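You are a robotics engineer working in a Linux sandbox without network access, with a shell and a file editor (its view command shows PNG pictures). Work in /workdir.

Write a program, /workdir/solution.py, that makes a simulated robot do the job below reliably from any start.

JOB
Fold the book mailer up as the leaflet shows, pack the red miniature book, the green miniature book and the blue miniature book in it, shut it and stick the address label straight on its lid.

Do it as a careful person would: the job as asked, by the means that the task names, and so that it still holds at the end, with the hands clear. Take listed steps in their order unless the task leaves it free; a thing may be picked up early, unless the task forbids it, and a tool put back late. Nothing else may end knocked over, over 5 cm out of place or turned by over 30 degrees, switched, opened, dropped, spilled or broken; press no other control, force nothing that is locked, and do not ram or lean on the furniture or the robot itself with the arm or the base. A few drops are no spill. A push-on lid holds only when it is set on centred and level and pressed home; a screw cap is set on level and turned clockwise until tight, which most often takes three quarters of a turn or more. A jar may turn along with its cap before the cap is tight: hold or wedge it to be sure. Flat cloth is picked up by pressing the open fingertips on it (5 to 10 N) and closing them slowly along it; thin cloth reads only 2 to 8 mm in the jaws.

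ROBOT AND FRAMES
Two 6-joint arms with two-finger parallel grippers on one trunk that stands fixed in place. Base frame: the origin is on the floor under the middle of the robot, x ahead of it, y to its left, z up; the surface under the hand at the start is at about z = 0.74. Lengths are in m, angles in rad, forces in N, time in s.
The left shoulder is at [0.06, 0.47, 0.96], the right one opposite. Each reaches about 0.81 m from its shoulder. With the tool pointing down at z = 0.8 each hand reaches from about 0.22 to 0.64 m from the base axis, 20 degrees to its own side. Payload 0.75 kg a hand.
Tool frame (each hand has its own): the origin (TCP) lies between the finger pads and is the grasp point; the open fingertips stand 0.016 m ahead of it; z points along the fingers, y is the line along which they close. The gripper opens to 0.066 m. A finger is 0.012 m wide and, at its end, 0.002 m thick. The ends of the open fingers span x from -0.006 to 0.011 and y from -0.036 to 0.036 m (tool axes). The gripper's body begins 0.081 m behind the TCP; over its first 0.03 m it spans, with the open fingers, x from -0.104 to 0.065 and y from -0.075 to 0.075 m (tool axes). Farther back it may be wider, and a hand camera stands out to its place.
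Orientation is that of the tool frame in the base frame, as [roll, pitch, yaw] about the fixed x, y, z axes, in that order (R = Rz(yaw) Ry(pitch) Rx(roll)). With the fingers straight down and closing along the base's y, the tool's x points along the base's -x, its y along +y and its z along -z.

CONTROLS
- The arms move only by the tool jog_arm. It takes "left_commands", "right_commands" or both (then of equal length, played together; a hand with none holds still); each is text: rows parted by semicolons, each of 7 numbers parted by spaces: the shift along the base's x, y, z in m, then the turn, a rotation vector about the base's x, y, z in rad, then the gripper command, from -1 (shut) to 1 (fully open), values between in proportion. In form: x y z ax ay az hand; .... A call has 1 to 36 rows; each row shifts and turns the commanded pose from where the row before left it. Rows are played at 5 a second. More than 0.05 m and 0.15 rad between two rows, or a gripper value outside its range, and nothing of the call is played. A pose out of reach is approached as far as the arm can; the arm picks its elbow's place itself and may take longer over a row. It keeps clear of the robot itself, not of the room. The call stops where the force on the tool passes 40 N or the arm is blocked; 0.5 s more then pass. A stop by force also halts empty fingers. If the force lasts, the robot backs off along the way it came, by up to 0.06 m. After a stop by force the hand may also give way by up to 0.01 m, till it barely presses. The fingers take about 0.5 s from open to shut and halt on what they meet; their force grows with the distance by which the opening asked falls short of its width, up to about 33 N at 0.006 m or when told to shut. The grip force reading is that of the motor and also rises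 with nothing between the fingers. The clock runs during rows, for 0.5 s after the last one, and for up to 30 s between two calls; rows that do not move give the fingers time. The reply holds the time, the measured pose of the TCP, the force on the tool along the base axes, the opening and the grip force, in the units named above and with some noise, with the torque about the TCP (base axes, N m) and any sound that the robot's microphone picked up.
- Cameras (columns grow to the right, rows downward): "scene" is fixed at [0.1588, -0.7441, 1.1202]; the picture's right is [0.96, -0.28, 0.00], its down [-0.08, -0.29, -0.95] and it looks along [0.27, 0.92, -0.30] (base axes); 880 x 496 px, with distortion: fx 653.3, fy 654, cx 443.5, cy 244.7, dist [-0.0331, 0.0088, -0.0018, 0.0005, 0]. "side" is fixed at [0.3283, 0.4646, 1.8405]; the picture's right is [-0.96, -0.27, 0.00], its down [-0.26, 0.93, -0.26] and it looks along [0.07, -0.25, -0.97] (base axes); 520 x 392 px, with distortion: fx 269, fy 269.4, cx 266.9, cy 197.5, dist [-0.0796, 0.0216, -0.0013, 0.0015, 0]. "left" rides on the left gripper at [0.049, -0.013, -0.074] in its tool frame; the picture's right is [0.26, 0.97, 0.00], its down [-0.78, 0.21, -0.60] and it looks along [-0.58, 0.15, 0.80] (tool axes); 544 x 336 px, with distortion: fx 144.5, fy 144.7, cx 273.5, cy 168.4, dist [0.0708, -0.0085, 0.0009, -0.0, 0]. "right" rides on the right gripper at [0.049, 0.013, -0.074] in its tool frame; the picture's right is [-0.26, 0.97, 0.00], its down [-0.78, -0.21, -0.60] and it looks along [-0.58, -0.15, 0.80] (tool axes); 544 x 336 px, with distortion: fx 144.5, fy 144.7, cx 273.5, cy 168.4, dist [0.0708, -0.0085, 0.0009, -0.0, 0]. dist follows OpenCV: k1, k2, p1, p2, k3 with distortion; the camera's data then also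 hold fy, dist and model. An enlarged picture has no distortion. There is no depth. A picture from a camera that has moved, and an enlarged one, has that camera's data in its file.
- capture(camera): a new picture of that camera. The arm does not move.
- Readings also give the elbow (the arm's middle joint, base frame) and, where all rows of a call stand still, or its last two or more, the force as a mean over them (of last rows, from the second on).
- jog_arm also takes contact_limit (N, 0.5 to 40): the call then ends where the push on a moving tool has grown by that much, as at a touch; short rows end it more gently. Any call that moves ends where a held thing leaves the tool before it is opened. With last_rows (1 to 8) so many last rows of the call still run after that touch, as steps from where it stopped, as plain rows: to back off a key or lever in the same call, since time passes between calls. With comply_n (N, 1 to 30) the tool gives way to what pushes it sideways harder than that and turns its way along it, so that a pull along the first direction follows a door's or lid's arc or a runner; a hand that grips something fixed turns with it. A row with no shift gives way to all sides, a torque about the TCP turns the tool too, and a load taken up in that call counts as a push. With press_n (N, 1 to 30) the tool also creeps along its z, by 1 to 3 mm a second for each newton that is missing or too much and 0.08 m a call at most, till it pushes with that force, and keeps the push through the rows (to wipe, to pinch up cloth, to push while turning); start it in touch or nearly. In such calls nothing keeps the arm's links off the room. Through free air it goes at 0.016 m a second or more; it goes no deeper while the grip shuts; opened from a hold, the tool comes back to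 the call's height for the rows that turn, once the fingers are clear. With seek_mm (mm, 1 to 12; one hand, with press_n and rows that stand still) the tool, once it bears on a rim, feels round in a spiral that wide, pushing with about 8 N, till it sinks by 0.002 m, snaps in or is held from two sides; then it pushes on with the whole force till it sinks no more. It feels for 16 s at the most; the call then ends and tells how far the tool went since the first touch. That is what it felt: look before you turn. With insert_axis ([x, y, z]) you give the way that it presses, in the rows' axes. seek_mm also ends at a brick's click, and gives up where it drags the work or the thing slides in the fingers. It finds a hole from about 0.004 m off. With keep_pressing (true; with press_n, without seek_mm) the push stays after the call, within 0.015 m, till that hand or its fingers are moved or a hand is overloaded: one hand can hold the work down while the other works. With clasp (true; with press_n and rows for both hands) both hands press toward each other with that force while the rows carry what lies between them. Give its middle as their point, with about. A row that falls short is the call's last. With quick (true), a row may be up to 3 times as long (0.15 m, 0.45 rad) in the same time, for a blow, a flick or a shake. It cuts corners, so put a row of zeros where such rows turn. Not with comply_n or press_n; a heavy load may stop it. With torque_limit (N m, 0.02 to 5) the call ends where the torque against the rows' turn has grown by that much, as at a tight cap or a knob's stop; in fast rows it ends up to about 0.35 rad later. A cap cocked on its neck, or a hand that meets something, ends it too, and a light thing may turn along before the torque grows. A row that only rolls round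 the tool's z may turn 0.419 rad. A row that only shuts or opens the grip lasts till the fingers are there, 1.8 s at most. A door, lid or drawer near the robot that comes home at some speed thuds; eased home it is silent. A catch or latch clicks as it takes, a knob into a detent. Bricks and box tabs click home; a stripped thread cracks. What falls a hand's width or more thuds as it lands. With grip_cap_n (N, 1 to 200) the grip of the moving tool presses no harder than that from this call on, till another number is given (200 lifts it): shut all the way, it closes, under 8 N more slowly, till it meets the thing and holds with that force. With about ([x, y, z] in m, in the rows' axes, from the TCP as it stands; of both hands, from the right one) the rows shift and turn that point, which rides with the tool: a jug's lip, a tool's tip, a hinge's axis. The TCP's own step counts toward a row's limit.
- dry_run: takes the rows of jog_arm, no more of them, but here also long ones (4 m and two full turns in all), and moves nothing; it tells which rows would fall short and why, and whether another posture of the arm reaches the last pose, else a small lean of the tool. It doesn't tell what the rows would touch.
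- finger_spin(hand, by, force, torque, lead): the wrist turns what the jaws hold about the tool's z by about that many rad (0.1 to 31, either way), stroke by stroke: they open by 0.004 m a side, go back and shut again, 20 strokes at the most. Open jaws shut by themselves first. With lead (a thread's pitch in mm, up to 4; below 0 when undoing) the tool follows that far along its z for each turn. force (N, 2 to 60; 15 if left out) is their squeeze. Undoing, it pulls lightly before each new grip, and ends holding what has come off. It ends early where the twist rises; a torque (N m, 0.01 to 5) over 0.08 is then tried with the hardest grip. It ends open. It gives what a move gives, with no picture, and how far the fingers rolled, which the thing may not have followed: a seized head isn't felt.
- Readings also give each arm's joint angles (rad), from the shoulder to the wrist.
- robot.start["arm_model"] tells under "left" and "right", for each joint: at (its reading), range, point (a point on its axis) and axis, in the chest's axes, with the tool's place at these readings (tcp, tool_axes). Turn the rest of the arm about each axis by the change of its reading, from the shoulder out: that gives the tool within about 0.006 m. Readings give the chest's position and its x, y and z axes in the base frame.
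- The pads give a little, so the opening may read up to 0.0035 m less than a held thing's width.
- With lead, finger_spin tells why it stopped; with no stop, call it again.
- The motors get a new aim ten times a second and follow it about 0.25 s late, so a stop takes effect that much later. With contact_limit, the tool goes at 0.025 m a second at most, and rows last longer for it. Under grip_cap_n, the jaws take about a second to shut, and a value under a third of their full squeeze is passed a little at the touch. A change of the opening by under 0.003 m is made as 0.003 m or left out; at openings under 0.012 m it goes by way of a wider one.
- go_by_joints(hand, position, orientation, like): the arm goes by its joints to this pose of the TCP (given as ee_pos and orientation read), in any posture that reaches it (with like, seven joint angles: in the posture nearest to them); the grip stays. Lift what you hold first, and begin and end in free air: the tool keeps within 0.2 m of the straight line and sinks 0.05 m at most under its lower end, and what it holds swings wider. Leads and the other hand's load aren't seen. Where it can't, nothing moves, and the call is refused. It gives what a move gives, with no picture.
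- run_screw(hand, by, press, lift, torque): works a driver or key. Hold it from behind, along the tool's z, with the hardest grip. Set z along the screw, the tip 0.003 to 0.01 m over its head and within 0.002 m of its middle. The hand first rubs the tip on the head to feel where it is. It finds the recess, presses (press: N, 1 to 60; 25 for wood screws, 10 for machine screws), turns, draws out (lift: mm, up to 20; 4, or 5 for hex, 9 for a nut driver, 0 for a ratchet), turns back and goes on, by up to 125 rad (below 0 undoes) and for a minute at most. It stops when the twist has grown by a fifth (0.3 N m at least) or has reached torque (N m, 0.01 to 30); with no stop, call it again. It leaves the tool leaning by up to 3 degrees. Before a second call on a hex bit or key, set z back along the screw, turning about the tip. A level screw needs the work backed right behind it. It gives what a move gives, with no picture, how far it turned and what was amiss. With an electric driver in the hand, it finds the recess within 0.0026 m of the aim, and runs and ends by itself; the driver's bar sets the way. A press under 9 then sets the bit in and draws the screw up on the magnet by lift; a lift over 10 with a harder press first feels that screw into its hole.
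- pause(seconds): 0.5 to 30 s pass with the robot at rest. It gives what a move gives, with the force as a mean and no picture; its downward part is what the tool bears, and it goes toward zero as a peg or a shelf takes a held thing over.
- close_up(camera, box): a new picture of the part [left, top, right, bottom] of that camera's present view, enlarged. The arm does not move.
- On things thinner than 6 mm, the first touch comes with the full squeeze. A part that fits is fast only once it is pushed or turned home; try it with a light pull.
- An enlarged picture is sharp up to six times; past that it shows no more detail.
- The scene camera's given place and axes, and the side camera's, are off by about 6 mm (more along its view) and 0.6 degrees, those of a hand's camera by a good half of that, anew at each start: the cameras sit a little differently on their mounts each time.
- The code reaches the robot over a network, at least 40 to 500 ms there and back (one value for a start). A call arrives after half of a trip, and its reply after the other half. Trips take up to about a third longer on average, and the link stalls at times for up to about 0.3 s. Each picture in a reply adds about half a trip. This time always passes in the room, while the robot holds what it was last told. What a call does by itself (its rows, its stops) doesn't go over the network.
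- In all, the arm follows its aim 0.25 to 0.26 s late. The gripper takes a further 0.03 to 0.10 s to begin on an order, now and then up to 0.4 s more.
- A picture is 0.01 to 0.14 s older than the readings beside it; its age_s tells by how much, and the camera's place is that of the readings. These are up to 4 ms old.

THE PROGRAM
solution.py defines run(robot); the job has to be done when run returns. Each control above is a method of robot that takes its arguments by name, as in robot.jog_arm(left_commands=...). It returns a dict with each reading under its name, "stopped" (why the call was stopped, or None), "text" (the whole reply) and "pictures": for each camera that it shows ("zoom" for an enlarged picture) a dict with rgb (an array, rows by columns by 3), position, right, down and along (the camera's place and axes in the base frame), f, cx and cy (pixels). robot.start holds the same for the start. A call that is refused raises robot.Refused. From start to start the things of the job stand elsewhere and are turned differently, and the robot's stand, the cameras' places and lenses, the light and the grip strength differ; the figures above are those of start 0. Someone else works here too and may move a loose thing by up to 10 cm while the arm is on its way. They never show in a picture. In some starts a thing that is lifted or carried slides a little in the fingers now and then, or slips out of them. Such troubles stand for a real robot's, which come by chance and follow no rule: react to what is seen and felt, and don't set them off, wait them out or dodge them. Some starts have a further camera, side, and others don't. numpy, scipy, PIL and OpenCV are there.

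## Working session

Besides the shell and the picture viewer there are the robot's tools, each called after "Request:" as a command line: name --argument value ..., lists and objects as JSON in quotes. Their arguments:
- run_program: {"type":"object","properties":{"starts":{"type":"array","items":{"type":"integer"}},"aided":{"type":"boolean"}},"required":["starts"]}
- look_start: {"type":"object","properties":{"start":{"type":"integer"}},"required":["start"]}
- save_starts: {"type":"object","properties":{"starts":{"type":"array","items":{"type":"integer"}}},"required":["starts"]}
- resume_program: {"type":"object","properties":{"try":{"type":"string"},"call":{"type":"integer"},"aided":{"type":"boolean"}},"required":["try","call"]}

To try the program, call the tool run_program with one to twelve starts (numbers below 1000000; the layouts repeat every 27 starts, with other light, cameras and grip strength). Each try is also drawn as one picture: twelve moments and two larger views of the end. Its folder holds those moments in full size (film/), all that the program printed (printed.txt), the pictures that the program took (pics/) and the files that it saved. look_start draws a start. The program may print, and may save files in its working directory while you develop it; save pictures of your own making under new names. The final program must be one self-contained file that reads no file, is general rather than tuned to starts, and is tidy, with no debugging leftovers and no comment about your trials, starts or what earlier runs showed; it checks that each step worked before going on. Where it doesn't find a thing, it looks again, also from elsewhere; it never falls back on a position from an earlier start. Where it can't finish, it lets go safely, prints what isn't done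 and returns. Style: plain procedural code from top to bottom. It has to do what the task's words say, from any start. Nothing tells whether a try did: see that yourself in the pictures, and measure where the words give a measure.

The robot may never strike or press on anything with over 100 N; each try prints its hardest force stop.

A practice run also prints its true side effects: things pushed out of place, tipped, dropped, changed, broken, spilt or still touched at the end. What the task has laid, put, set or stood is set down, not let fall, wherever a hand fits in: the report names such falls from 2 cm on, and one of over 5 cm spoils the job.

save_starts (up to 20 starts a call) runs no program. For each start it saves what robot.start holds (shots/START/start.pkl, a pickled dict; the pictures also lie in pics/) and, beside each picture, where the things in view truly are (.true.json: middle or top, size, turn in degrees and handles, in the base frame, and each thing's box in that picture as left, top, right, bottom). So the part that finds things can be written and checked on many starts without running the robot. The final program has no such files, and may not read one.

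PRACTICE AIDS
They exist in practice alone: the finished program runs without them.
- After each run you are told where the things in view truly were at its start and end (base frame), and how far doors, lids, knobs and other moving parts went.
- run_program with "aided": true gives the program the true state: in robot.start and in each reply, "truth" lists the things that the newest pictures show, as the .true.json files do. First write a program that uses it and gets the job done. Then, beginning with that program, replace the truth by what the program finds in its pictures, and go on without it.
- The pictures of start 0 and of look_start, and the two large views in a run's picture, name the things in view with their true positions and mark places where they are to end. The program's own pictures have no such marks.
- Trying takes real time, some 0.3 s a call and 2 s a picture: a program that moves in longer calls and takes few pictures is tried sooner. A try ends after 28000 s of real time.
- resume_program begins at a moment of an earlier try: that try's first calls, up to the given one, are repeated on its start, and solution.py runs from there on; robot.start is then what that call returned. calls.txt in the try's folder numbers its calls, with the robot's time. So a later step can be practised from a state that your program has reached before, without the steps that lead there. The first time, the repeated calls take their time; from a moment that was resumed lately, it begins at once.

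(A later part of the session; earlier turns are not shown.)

```bash
cd /workdir && wc -l dev/*.py && cat tmp/stay.py
```

```text
    42 dev/a_head.py
   260 dev/b_arm.py
   100 dev/c_shape.py
   218 dev/d_way.py
   175 dev/e_cam.py
   122 dev/f_cal.py
   206 dev/g_find.py
    58 dev/h_things.py
   207 dev/i_place.py
   179 dev/j_fold.py
   215 dev/k_side.py
   209 dev/l_pack.py
   184 dev/m_shut.py
   163 dev/n_label.py
   111 dev/y_run.py
   125 dev/z_dev.py
  2574 total
exec(open('tmp/margins.py').read().split("if __name__")[0])
rng=np.random.default_rng(0)
for run in sys.argv[1:]:
    L=setup2(run); S['swept']=set(PANELS)-{'tuck'}
    for i,e in enumerate(L):
        if e['kind']!='locate' or not e['true'] or not e['caller'].endswith(('confirm','lay_book','look_in','label_on_lid')): continue
        c=e['caller']; held=bool(e['pinch']) or any(k in c for k in ('crease_tuck','shut_lid','crease_back/c','raise_back/c'))
        V=views_of(e); loose=() if 'bend_wing' in c else e['loose']
        fit=best_fit(V,e['box'],e['folds'],loose,True,held)
        out='%s %d %s %d %.1f %.1f %d %.2f'%(run,i,c.replace('/confirm','').split('/')[-1],held,distance(e['fit'][0],e['true'][0])*1000,distance(fit[0],e['true'][0])*1000,fit[2],fit[3])
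        if not held and i%2:
            a=rng.uniform(0,6.3); d=rng.choice([.02,.04,.07,.1]); guess=e['box']+[d*np.cos(a),d*np.sin(a),rng.normal()*.1]
            f2=best_fit(V,guess,e['folds'],loose,True,False)
            out+=' | %d %.0f %.0f %d %.2f'%(d*1000,distance(f2[0],e['true'][0])*1000,distance(f2[0],guess)*1000,f2[2],f2[3])
        print(out,flush=True)
```

```bash
cd /workdir && sed -i '1s/.*/exec(open("tmp\/margins.py").read().rsplit("if __name__",1)[0])/' tmp/stay.py && cat tmp/margins.py | head -40; python3 build.py exp/full.py; cat exp/full.py; cat build.py
```

```text
src=open('tmp/ev.py').read().split("if __name__")[0]; exec(src)
def setup2(run):
    L=setup(run); S.setdefault('swept',set(PANELS))
    E=[x for x in L if x['kind']=='locate' and max([abs(v) for v in x['folds'].values()]+[0])<12]
    S['box']=E[0]['box']; S['folds']={}; S['tint']={k:v for k,v in S['tint'].items() if k in HANDS}
    learn_tints([dict(pic=unpack(p)) for p in E[0]['pics']])
    return L
if __name__=='__main__':
  for run in sys.argv[1:]:
    L=setup2(run); S['swept']=set(PANELS)
    for i,e in enumerate(L):
        if e['kind']!='locate' or not e['true'] or not [l for l in e['loose'] if l!='base']: continue
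        V=views_of(e); place,folds=e['fit'][:2]; tf=e['true'][1]
        place=edge_fit(V,place,{**folds,**{k:tf[k] for k in e['seen'] if k in tf}},(),(5,4,3),2*MM)[0]
        for name in e['loose']:
            if name not in e['seen'] or name=='base': continue
            base={**folds,**{k:tf[k] for k in e['seen'] if k in tf}}
            best=fold_search(V,place,base,name)
            near=max(likeness(V,place,{**base,name:base[name]+d}) for d in (-4,0,4))
            if name.endswith('outer'):
                h=name.split()[0]; alts=[{**base,name:a,h+' top':b,h+' inner':c} for a,b,c in [(50,26,0),(70,45,40),(81,50,45),(90,90,90)] if abs(a-base[name])+abs(b-base[h+' top'])+abs(c-base[h+' inner'])>50]
            else: alts=[{**base,name:a} for a in np.arange(*FOLD_RANGE.get(name.split()[-1],(-48,125)),8.) if abs(a-base[name])>25]
            sc=[likeness(V,place,a) for a in alts]; k=int(np.argmax(sc))
            print(run,i,e['caller'].split('/')[-2 if e['caller'].endswith('confirm') else -1]+('/c' if e['caller'].endswith('confirm') else ''),abbr(name),'%.0f %.0f %.0f %.0f %.0f'%(base[name],best[name],alts[k][name],near-sc[k],near-np.median(sc)),flush=True)
def run(robot):
    robot = begin(robot)
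    try:
        if not STATE:
            start_job(robot)
        work()
        print('DONE', where()); _print('DONE')
    except (Trouble, robot.Refused) as trouble:
        print('not done:', trouble, where()); _print('not done:', trouble)
        stand_back()
    except SystemExit: pass
    print('cpu %.0f' % time.process_time())
import sys,glob,base64,zlib,re,pickle
# build.py exp.py [checkpoint.pkl ...]
parts=[open(f).read() for f in sorted(glob.glob('dev/[a-y]_*.py'))]
st=[]
for f in sys.argv[2:]:
    st.append(base64.b64encode(zlib.compress(open(f,'rb').read())).decode()); print(f,'resume call',pickle.load(open(f,'rb'))['ncall'])
src=''.join(parts)+open('dev/z_dev.py').read()+'\nSTATE=%r\n'%st+open(sys.argv[1]).read()
compile(src,'solution.py','exec'); open('solution.py','w').write(src)
```

```bash
cd /workdir && cat dev/a_head.py dev/b_arm.py dev/c_shape.py
```

```text
import re

import numpy as np
import cv2
from scipy.ndimage import map_coordinates
from scipy.optimize import least_squares, minimize
from scipy.spatial import cKDTree
from scipy.spatial.transform import Rotation

MM = 0.001
TABLE = 0.74
HANDS = ('left', 'right')
SIDE = {'left': -1, 'right': 1}
OTHER = {'left': 'right', 'right': 'left'}
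UP = np.array([0.0, 0.0, 1.0])


class Trouble(Exception):
    """A step that could not be completed."""


def turn(vector):
    """Rotation matrix of a rotation vector."""
    return cv2.Rodrigues(np.array(vector, float))[0]


def turn_of(matrix):
    return Rotation.from_matrix(matrix).as_rotvec()


def about_z(angle):
    return turn([0, 0, angle])


def unit(v):
    v = np.asarray(v, float)
    return v / np.linalg.norm(v, axis=-1, keepdims=True)


def cross(a, b):
    return a[..., [1, 2, 0]] * b[..., [2, 0, 1]] - a[..., [2, 0, 1]] * b[..., [1, 2, 0]]


# ---------------------------------------------------------------- arms

JOINTS = [0, 1, 3, 4, 5, 6]
TIP = np.array([0.0035, 0.0, 0.017])
OPEN = 0.066
FRICTION = np.radians([0.22, 0.75, 0.5, 0.2, 0.25, 0.2])
SAG = np.radians([0.0, 0.125, 0.06, 0.2, 0.2, 0.0])
STIFFNESS = np.array([72.0, 235.0, 275.0, 45.0, 108.0, 10.0])
PIVOT = np.array([0.35, 0.0, TABLE])
FREE = np.zeros(3)
FULL_GRIP = 200
NO_LOAD = np.zeros((0, 4))
S = {}


def chain(hand, q):
    """Tool pose, joint points and joint axes that the motors' angles q stand for."""
    m = S['model'][hand]
    R, t, points, axes = np.eye(3), np.zeros(3), [], []
    for a, p, dq in zip(m['axis'], m['point'], q - m['at']):
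        axes.append(R @ a)
        points.append(R @ p + t)
        r = turn(a * dq)
        t, R = t + R @ (p - r @ p), R @ r
    return R @ m['tcp'] + t, R @ m['tool'], np.array(points), np.array(axes)


def solve(hand, p, R, q):
    """Motor angles near q for a read pose; None where it is out of reach."""
    q = q.copy()
    for _ in range(60):
        P, Q, points, axes = chain(hand, q)
        e = np.r_[p - P, 0.2 * turn_of(R @ Q.T)]
        if np.abs(e).max() < 2e-6:
            return q
        J = np.c_[cross(axes, P - points), 0.2 * axes].T
        dq = np.linalg.solve(J.T @ J + 1e-7 * np.eye(6), J.T @ e)
        q += dq * min(1.0, 0.3 / np.abs(dq).max())
    return None


def true_pose(hand, q, cal=None):
    """Tool pose at the motor angles q, corrected by the calibration."""
    cal = S['cal'][hand] if cal is None else cal
    p, R = chain(hand, q + cal[:6])[:2]
    B = turn(cal[9:12])
    return B @ (p - PIVOT) + PIVOT + cal[6:9], B @ R


def true_solve(hand, p, R, q):
    cal = S['cal'][hand]
    B = turn(cal[9:12])
    q = solve(hand, B.T @ (p - PIVOT - cal[6:9]) + PIVOT, B.T @ R, q + cal[:6])
    if q is None:
        return None
    q -= cal[:6]
    low, high = S['model'][hand]['range'].T
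    return q if np.all((q > low + 0.03) & (q < high - 0.03)) else None


def weight_torque(hand, q):
    p, R, points, axes = chain(hand, q)
    masses = [(0.8, (points[1] + points[2]) / 2, 1), (0.85, points[3], 2), (0.25, points[4], 3),
              (0.7, p - 0.11 * R[:, 2] - 0.015 * R[:, 0], 5)]
    torque = np.zeros(6)
    for mass, centre, last in masses:
        torque[:last + 1] += (cross(centre - points, -9.8 * mass * UP) * axes).sum(1)[:last + 1]
    return torque


def take_readings(reply):
    S['reply'] = reply
    for hand in HANDS:
        p = np.array(reply[hand + '_ee_pos'])
        R = Rotation.from_euler('xyz', reply[hand + '_orientation']).as_matrix()
        q = np.array(reply[hand + '_joint angles'])[JOINTS]
        fine = solve(hand, p, R, q)
        S['q'][hand] = fine if fine is not None and np.abs(fine - q).max() < 0.01 else q
        S['read'][hand] = (p, R)


def start_arms(robot):
    start = robot.start
    S.update(robot=robot, model={}, q={}, read={}, aim={}, command={}, way={}, trim={}, cal={}, grip={}, cap={}, push={},
             load={}, pinch={}, held={}, reset=set(), unsure=set(), clicks=0)
    for hand in HANDS:
        m = start['arm_model'][hand]
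        U, _, V = np.linalg.svd(np.array(m['tool_axes']).T)
        chest = np.array(start['chest position']).round(3)
        S['model'][hand] = dict(axis=unit(np.array(m['axis'])[JOINTS]), point=np.array(m['point'])[JOINTS] + chest,
                                at=np.array(m['at'])[JOINTS], range=np.array(m['range'])[JOINTS],
                                tcp=np.array(m['tcp']) + chest, tool=U @ V)
        S['cal'][hand] = np.zeros(18)
        S['way'][hand] = np.zeros(6)
        S['trim'][hand] = np.zeros((2, 6))
        S['grip'][hand], S['cap'][hand], S['push'][hand], S['load'][hand] = OPEN, FULL_GRIP, FREE, NO_LOAD
    take_readings(start)


def jump(hand, q):
    """Go to the motor angles q by the joints, through free air."""
    p, R = chain(hand, q)[:2]
    like = np.zeros(7)
    like[JOINTS] = q
    take_readings(S['robot'].go_by_joints(hand=hand, position=p.tolist(), like=like.tolist(),
                                          orientation=Rotation.from_matrix(R).as_euler('xyz').tolist()))
    S['command'][hand], S['aim'][hand] = (p, R), q.copy()
    S['way'][hand] = np.zeros(6)


def levers(hand, q):
    """Joint torques for each newton that the fingertips push with, along the base's axes."""
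    p, R, points, axes = chain(hand, q)
    return cross(axes, p + R @ TIP - points)


def lead(hand, q, way, push):
    """How far the command has to lead the angles q against weight and friction, and to push."""
    trim = S['trim'][hand]
    return (-SAG * weight_torque(hand, q) + way * FRICTION + (trim[1] * (1 + way) + trim[0] * (1 - way)) / 2
            + levers(hand, q) @ push / STIFFNESS)


def row_text(hand, q, gap, push):
    """One row of a jog, from where the command stands to the motor angles q."""
    S['way'][hand] = np.clip(S['way'][hand] + (q - S['aim'][hand]) / np.radians(0.08), -1, 1)
    p, R = chain(hand, q + lead(hand, q, S['way'][hand], push))[:2]
    p0, R0 = S['command'][hand]
    shift, spin = p - p0, turn_of(R @ R0.T)
    part = 1 / max(1.0, np.linalg.norm(shift) / 0.049, np.linalg.norm(spin) / 0.149)
    shift, spin = (shift * part).round(6), (spin * part).round(6)
    S['command'][hand], S['aim'][hand] = (p0 + shift, turn(spin) @ R0), q
    S['grip'][hand], S['push'][hand] = gap, push
    return ' '.join('%.6f' % x for x in [*shift, *spin, 2 * gap / OPEN - 1])


def play(tracks, **options):
    """Play rows of (motor angles, opening, push) for one hand or both; returns why it stopped, or None."""
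    count, first = max(len(rows) for rows in tracks.values()), 0
    while first < count:
        part = range(first, min(count, first + 36))
        playing = dict(tracks)
        for hand in S['reset'] if not options else ():
            playing.setdefault(hand, [(S['aim'][hand], S['grip'][hand], S['push'][hand])])
        reply = S['robot'].jog_arm(**{hand + '_commands': ';'.join(row_text(hand, *rows[min(k, len(rows) - 1)]) for k in part)
                                      for hand, rows in playing.items()}, **options)
        take_readings(reply)
        S['clicks'] += 'click' in reply['text']
        S['reset'] -= set(playing)
        short = [hand for hand in playing if hand + ' hand out of reach' in reply['text']]
        why = reply['stopped'] or (short and 'the %s hand falls short' % short[0]) or None
        for hand in (HANDS if reply['stopped'] else short):
            S['command'][hand] = S['read'][hand]
            S['unsure'].add(hand)
            if hand in tracks or hand in short:
                S['aim'][hand], S['way'][hand], S['push'][hand] = S['q'][hand].copy(), np.zeros(6), FREE
            else:
                S['reset'].add(hand)
        if why and 'left the tool' in why:
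            first += int(re.search(r'row (\d+)', why).group(1))
            first -= first == count and len(part) > 1
        elif why:
            return why
        else:
            first += 36
    return None


def recover(hand):
    """In free air after a stop: give the arm a command that is known exactly."""
    if hand in S['unsure']:
        q = S['q'][hand].copy()
        try:
            jump(hand, q + lead(hand, q, np.zeros(6), FREE))
        except S['robot'].Refused as refusal:
            print('   refused', refusal)
            return
        S['aim'][hand], S['push'][hand] = q, FREE
        S['unsure'].discard(hand)


def settle(hands, within=0.7 * MM, tries=3):
    """In free air: correct the commands until the hands stand where they were sent."""
    for attempt in range(tries + 1):
        late = {}
        for hand in hands:
            aim, q = S['aim'][hand], S['q'][hand]
            miss = aim - q
            for j in np.flatnonzero(np.abs(S['way'][hand]) > 0.99):
                S['trim'][hand][int(S['way'][hand][j] > 0), j] += np.clip(0.7 * miss[j], -0.006, 0.006)
            if np.linalg.norm(chain(hand, aim)[0] - chain(hand, q)[0]) > within and attempt < tries:
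                S['way'][hand] = np.where(np.abs(miss) > np.radians(0.06), np.sign(miss), S['way'][hand])
                late[hand] = [(aim, S['grip'][hand], FREE)] * 2
        if not late or play(late):
            return


def glide(hand, poses, speed=0.04, spin=0.5):
    """Rows that lead in straight lines through true tool poses (place, axes, opening, push), at speed m/s."""
    q = S['aim'][hand]
    p0, R0 = true_pose(hand, q)
    gap0, push0 = S['grip'][hand], S['push'][hand]
    rows = []
    for p, R, gap, push in poses:
        swing = turn_of(R @ R0.T)
        n = max(1, int(np.ceil(5 * max(np.linalg.norm(p - p0) / speed, np.linalg.norm(swing) / spin,
                                       np.linalg.norm(push - push0) / 30) - 0.01)))
        for f in np.arange(1, n + 1) / n:
            q = true_solve(hand, p0 + f * (p - p0), turn(f * swing) @ R0, q)
            if q is None:
                raise Trouble('the %s hand cannot reach %s' % (hand, np.round(p, 3)))
            rows.append((q, gap0 + f * (gap - gap0), push0 + f * (push - push0)))
        p0, R0, gap0, push0 = p, R, gap, push
    return rows


def posture(hand, p, R):
    """Motor angles for a true tool pose, with the wrist bent downward."""
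    shoulder = S['model'][hand]['point'][1]
    wrist = p - 0.2 * R[:, 2] - shoulder
    best = None
    for roll in (0.0, 1.3, -1.3):
        for twist in (0.0, 2.0, -2.0):
            seed = np.array([np.arctan2(wrist[1], wrist[0]) * SIDE[hand], 0.3, 1.4, roll, 1.0, twist])
            q = true_solve(hand, p, R, seed)
            if q is not None and q[4] > 0 and (best is None or abs(q[3]) < abs(best[3]) - 0.01):
                best = q
        if best is not None:
            return best
    raise Trouble('the %s hand cannot reach %s' % (hand, np.round(p, 3)))


def swing(hand, q0, q1, gap):
    """Rows through free air: the tool goes straight while the wrist's joints turn evenly."""
    p0, p = true_pose(hand, q0)[0], true_pose(hand, q1)[0]
    fine = []
    for f in np.linspace(0, 1, 25):
        q = q0 + f * (q1 - q0)
        for _ in range(3):
            P, _, points, axes = chain(hand, q)
            J = cross(axes, P - points)[:3].T
            e = p0 + f * (p - p0) - true_pose(hand, q)[0]
            q[:3] += np.linalg.solve(J.T @ J + 1e-4 * np.eye(3), J.T @ e)
        fine.append(q)
    fine = np.array(fine)
    poses = [chain(hand, q)[:2] for q in fine]
    cost = [max(np.linalg.norm(b[0] - a[0]) / 0.03, np.linalg.norm(turn_of(b[1] @ a[1].T)) / 0.125, np.abs(dq).max() / 0.2)
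            for a, b, dq in zip(poses, poses[1:], np.diff(fine, axis=0))]
    run = np.r_[0, np.cumsum(cost)] + np.arange(25) * 1e-6
    n = int(np.ceil(run[-1]))
    marks = np.r_[np.arange(1, n) / n, 1 - 0.4 / n, 1 - 0.1 / n, 1] * run[-1]
    return [(np.array([np.interp(m, run, fine[:, j]) for j in range(6)]), gap, FREE) for m in marks]


def pointing(azimuth, lean, roll=0.0):
    """Tool axes: fingers down, leaning toward the azimuth, rolled about themselves (degrees)."""
    a, l, r = np.radians([azimuth, lean, roll])
    return about_z(a) @ turn([0, -l, 0]) @ np.diag([-1.0, 1.0, -1.0]) @ about_z(r)


# ---------------------------------------------------------------- the mailer's shape

HALF = 1.5 * MM


def make_panels():
    """The die-cut's panels, flat: u to the right, v toward the lid, in the card's middle plane."""
    panels = {}

    def add(name, parent, pivot, axis, outline):
        panels[name] = dict(parent=parent, pivot=np.array([*pivot, 0]) * MM, axis=np.array(axis, float),
                            outline=np.array(outline, float) * MM)

    def mirrored(half):
        return half + [(-u, v) for u, v in half[::-1]]

    notch = [(10.8 * np.cos(a), -114.3 + 11 * np.sin(a)) for a in np.radians([0, 30, 60, 88])]
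    corner = [(64.3 + 23 * np.sin(a), 248 + 23 * np.cos(a)) for a in np.radians([0, 22.5, 45, 67.5, 90])]
    add('base', None, (0, 51.5), (-1, 0, 0), mirrored([(103.2, 51.5), (103.2, -51.5)]))
    add('front', 'base', (0, -51.5), (-1, 0, 0), mirrored([(100.2, -51.5), (100.2, -114.3)] + notch))
    add('back', 'base', (0, 51.5), (1, 0, 0), mirrored([(100.2, 114.6), (100.2, 51.5)]))
    add('lid', 'back', (0, 114.6), (1, 0, 0), mirrored([(92.3, 214.3), (92.3, 114.6)]))
    add('tuck', 'lid', (0, 214.3), (1, 0, 0), mirrored(corner + [(87.3, 214.3)]))
    ear = [(100, 112.6), (122.8, 111), (147.3, 96.7), (147.3, 59.3), (143.4, 55), (100, 54.2)]
    for side, s in SIDE.items():
        for name, parent, outline in [
                ('back ear', 'back', ear),
                ('front ear', 'front', [(u, -v) for u, v in ear[::-1]]),
                ('outer', 'base', [(103.2, 51.5), (110, 52.9), (166.4, 52.9), (166.4, -52.9), (110, -52.9), (103.2, -51.5)]),
                ('top', side + ' outer', [(166.4, 48.7), (173.1, 48.7), (173.1, -48.7), (166.4, -48.7)]),
                ('inner', side + ' top', [(173.1, 48.6), (234.2, 45.7), (234.2, -45.7), (173.1, -48.6)]),
                ('wing', 'lid', [(92.1, 207.8), (146, 188.8), (146, 160), (138.4, 148), (128.5, 135), (118.6, 126.3),
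                                 (110.2, 121.4), (100.2, 118.2), (92.1, 117.4)])]:
            add(side + ' ' + name, parent, (s * outline[0][0], 0), (0, -s, 0), [(s * u, v) for u, v in outline][::s])
    return panels


PANELS = make_panels()


def panel_frames(folds):
    """For each panel, the rotation and shift that take its flat points to where the folds put them."""
    frames = {}
    for name, panel in PANELS.items():
        R, t = frames.get(panel['parent'], (np.eye(3), np.zeros(3)))
        r = turn(panel['axis'] * np.radians(folds.get(name, 0.0)))
        frames[name] = (R @ r, t + R @ (panel['pivot'] - r @ panel['pivot']))
    return frames


def box_frame(place=None):
    x, y, yaw = S['box'] if place is None else place
    return np.array([x, y, TABLE + HALF]), about_z(yaw)


def panel_points(outline, step=10 * MM):
    """Points that cover a flat panel."""
    x, y = np.meshgrid(*[np.arange(a, b, step) for a, b in zip(outline.min(0), outline.max(0))])
    inside = [p for p in np.c_[x.ravel(), y.ravel()] if cv2.pointPolygonTest(outline.astype('f4'), tuple(p), False) > 0]
    edges = [a + f * (b - a) for a, b in zip(outline, np.roll(outline, -1, 0))
             for f in np.arange(0, 1, step / np.linalg.norm(b - a))]
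    return np.pad(np.array(inside + edges), ((0, 0), (0, 1)))


def panel_chart():
    """Which panel lies at each millimetre of the flat blank, whose base is at the chart's middle."""
    chart = np.full((601, 601), -1, 'i2')
    for k, panel in enumerate(PANELS.values()):
        cv2.fillPoly(chart, [np.round((panel['outline'] / MM + 300) * 16).astype('i4')], k, shift=4)
    return chart


def panel_edges():
    """Points along the panels' edges: place, outward normal, own panel, and the panel beyond (-1 for none)."""
    edges = []
    for k, panel in enumerate(PANELS.values()):
        for a, b in zip(panel['outline'], np.roll(panel['outline'], -1, 0)):
            n = max(1, int(np.linalg.norm(b - a) / (4 * MM)))
            out = unit([a[1] - b[1], b[0] - a[0]])
            for x in a + (np.arange(n)[:, None] + 0.5) / n * (b - a):
                beyond = max(CHART[tuple(np.round(x / MM + d * out + 300).astype(int)[::-1])] for d in (2, 4))
                edges.append(([*x, 0], [*out, 0], k, beyond))
    return [np.array(column) for column in zip(*edges)]


def riders(name):
    """The panels that a crease carries along."""
    return [name] + [rider for child, panel in PANELS.items() if panel['parent'] == name for rider in riders(child)]


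COVER = {name: panel_points(panel['outline']) for name, panel in PANELS.items()}
CHART = panel_chart()
EDGE, EDGE_OUT, EDGE_PANEL, EDGE_BEYOND = panel_edges()
CARRIES = np.array([[other in riders(name) for other in PANELS] for name in PANELS])


def card_points(folds):
    """Points all over the folded mailer, in its own axes."""
    return np.concatenate([COVER[name] @ R.T + t for name, (R, t) in panel_frames(folds).items()])
```

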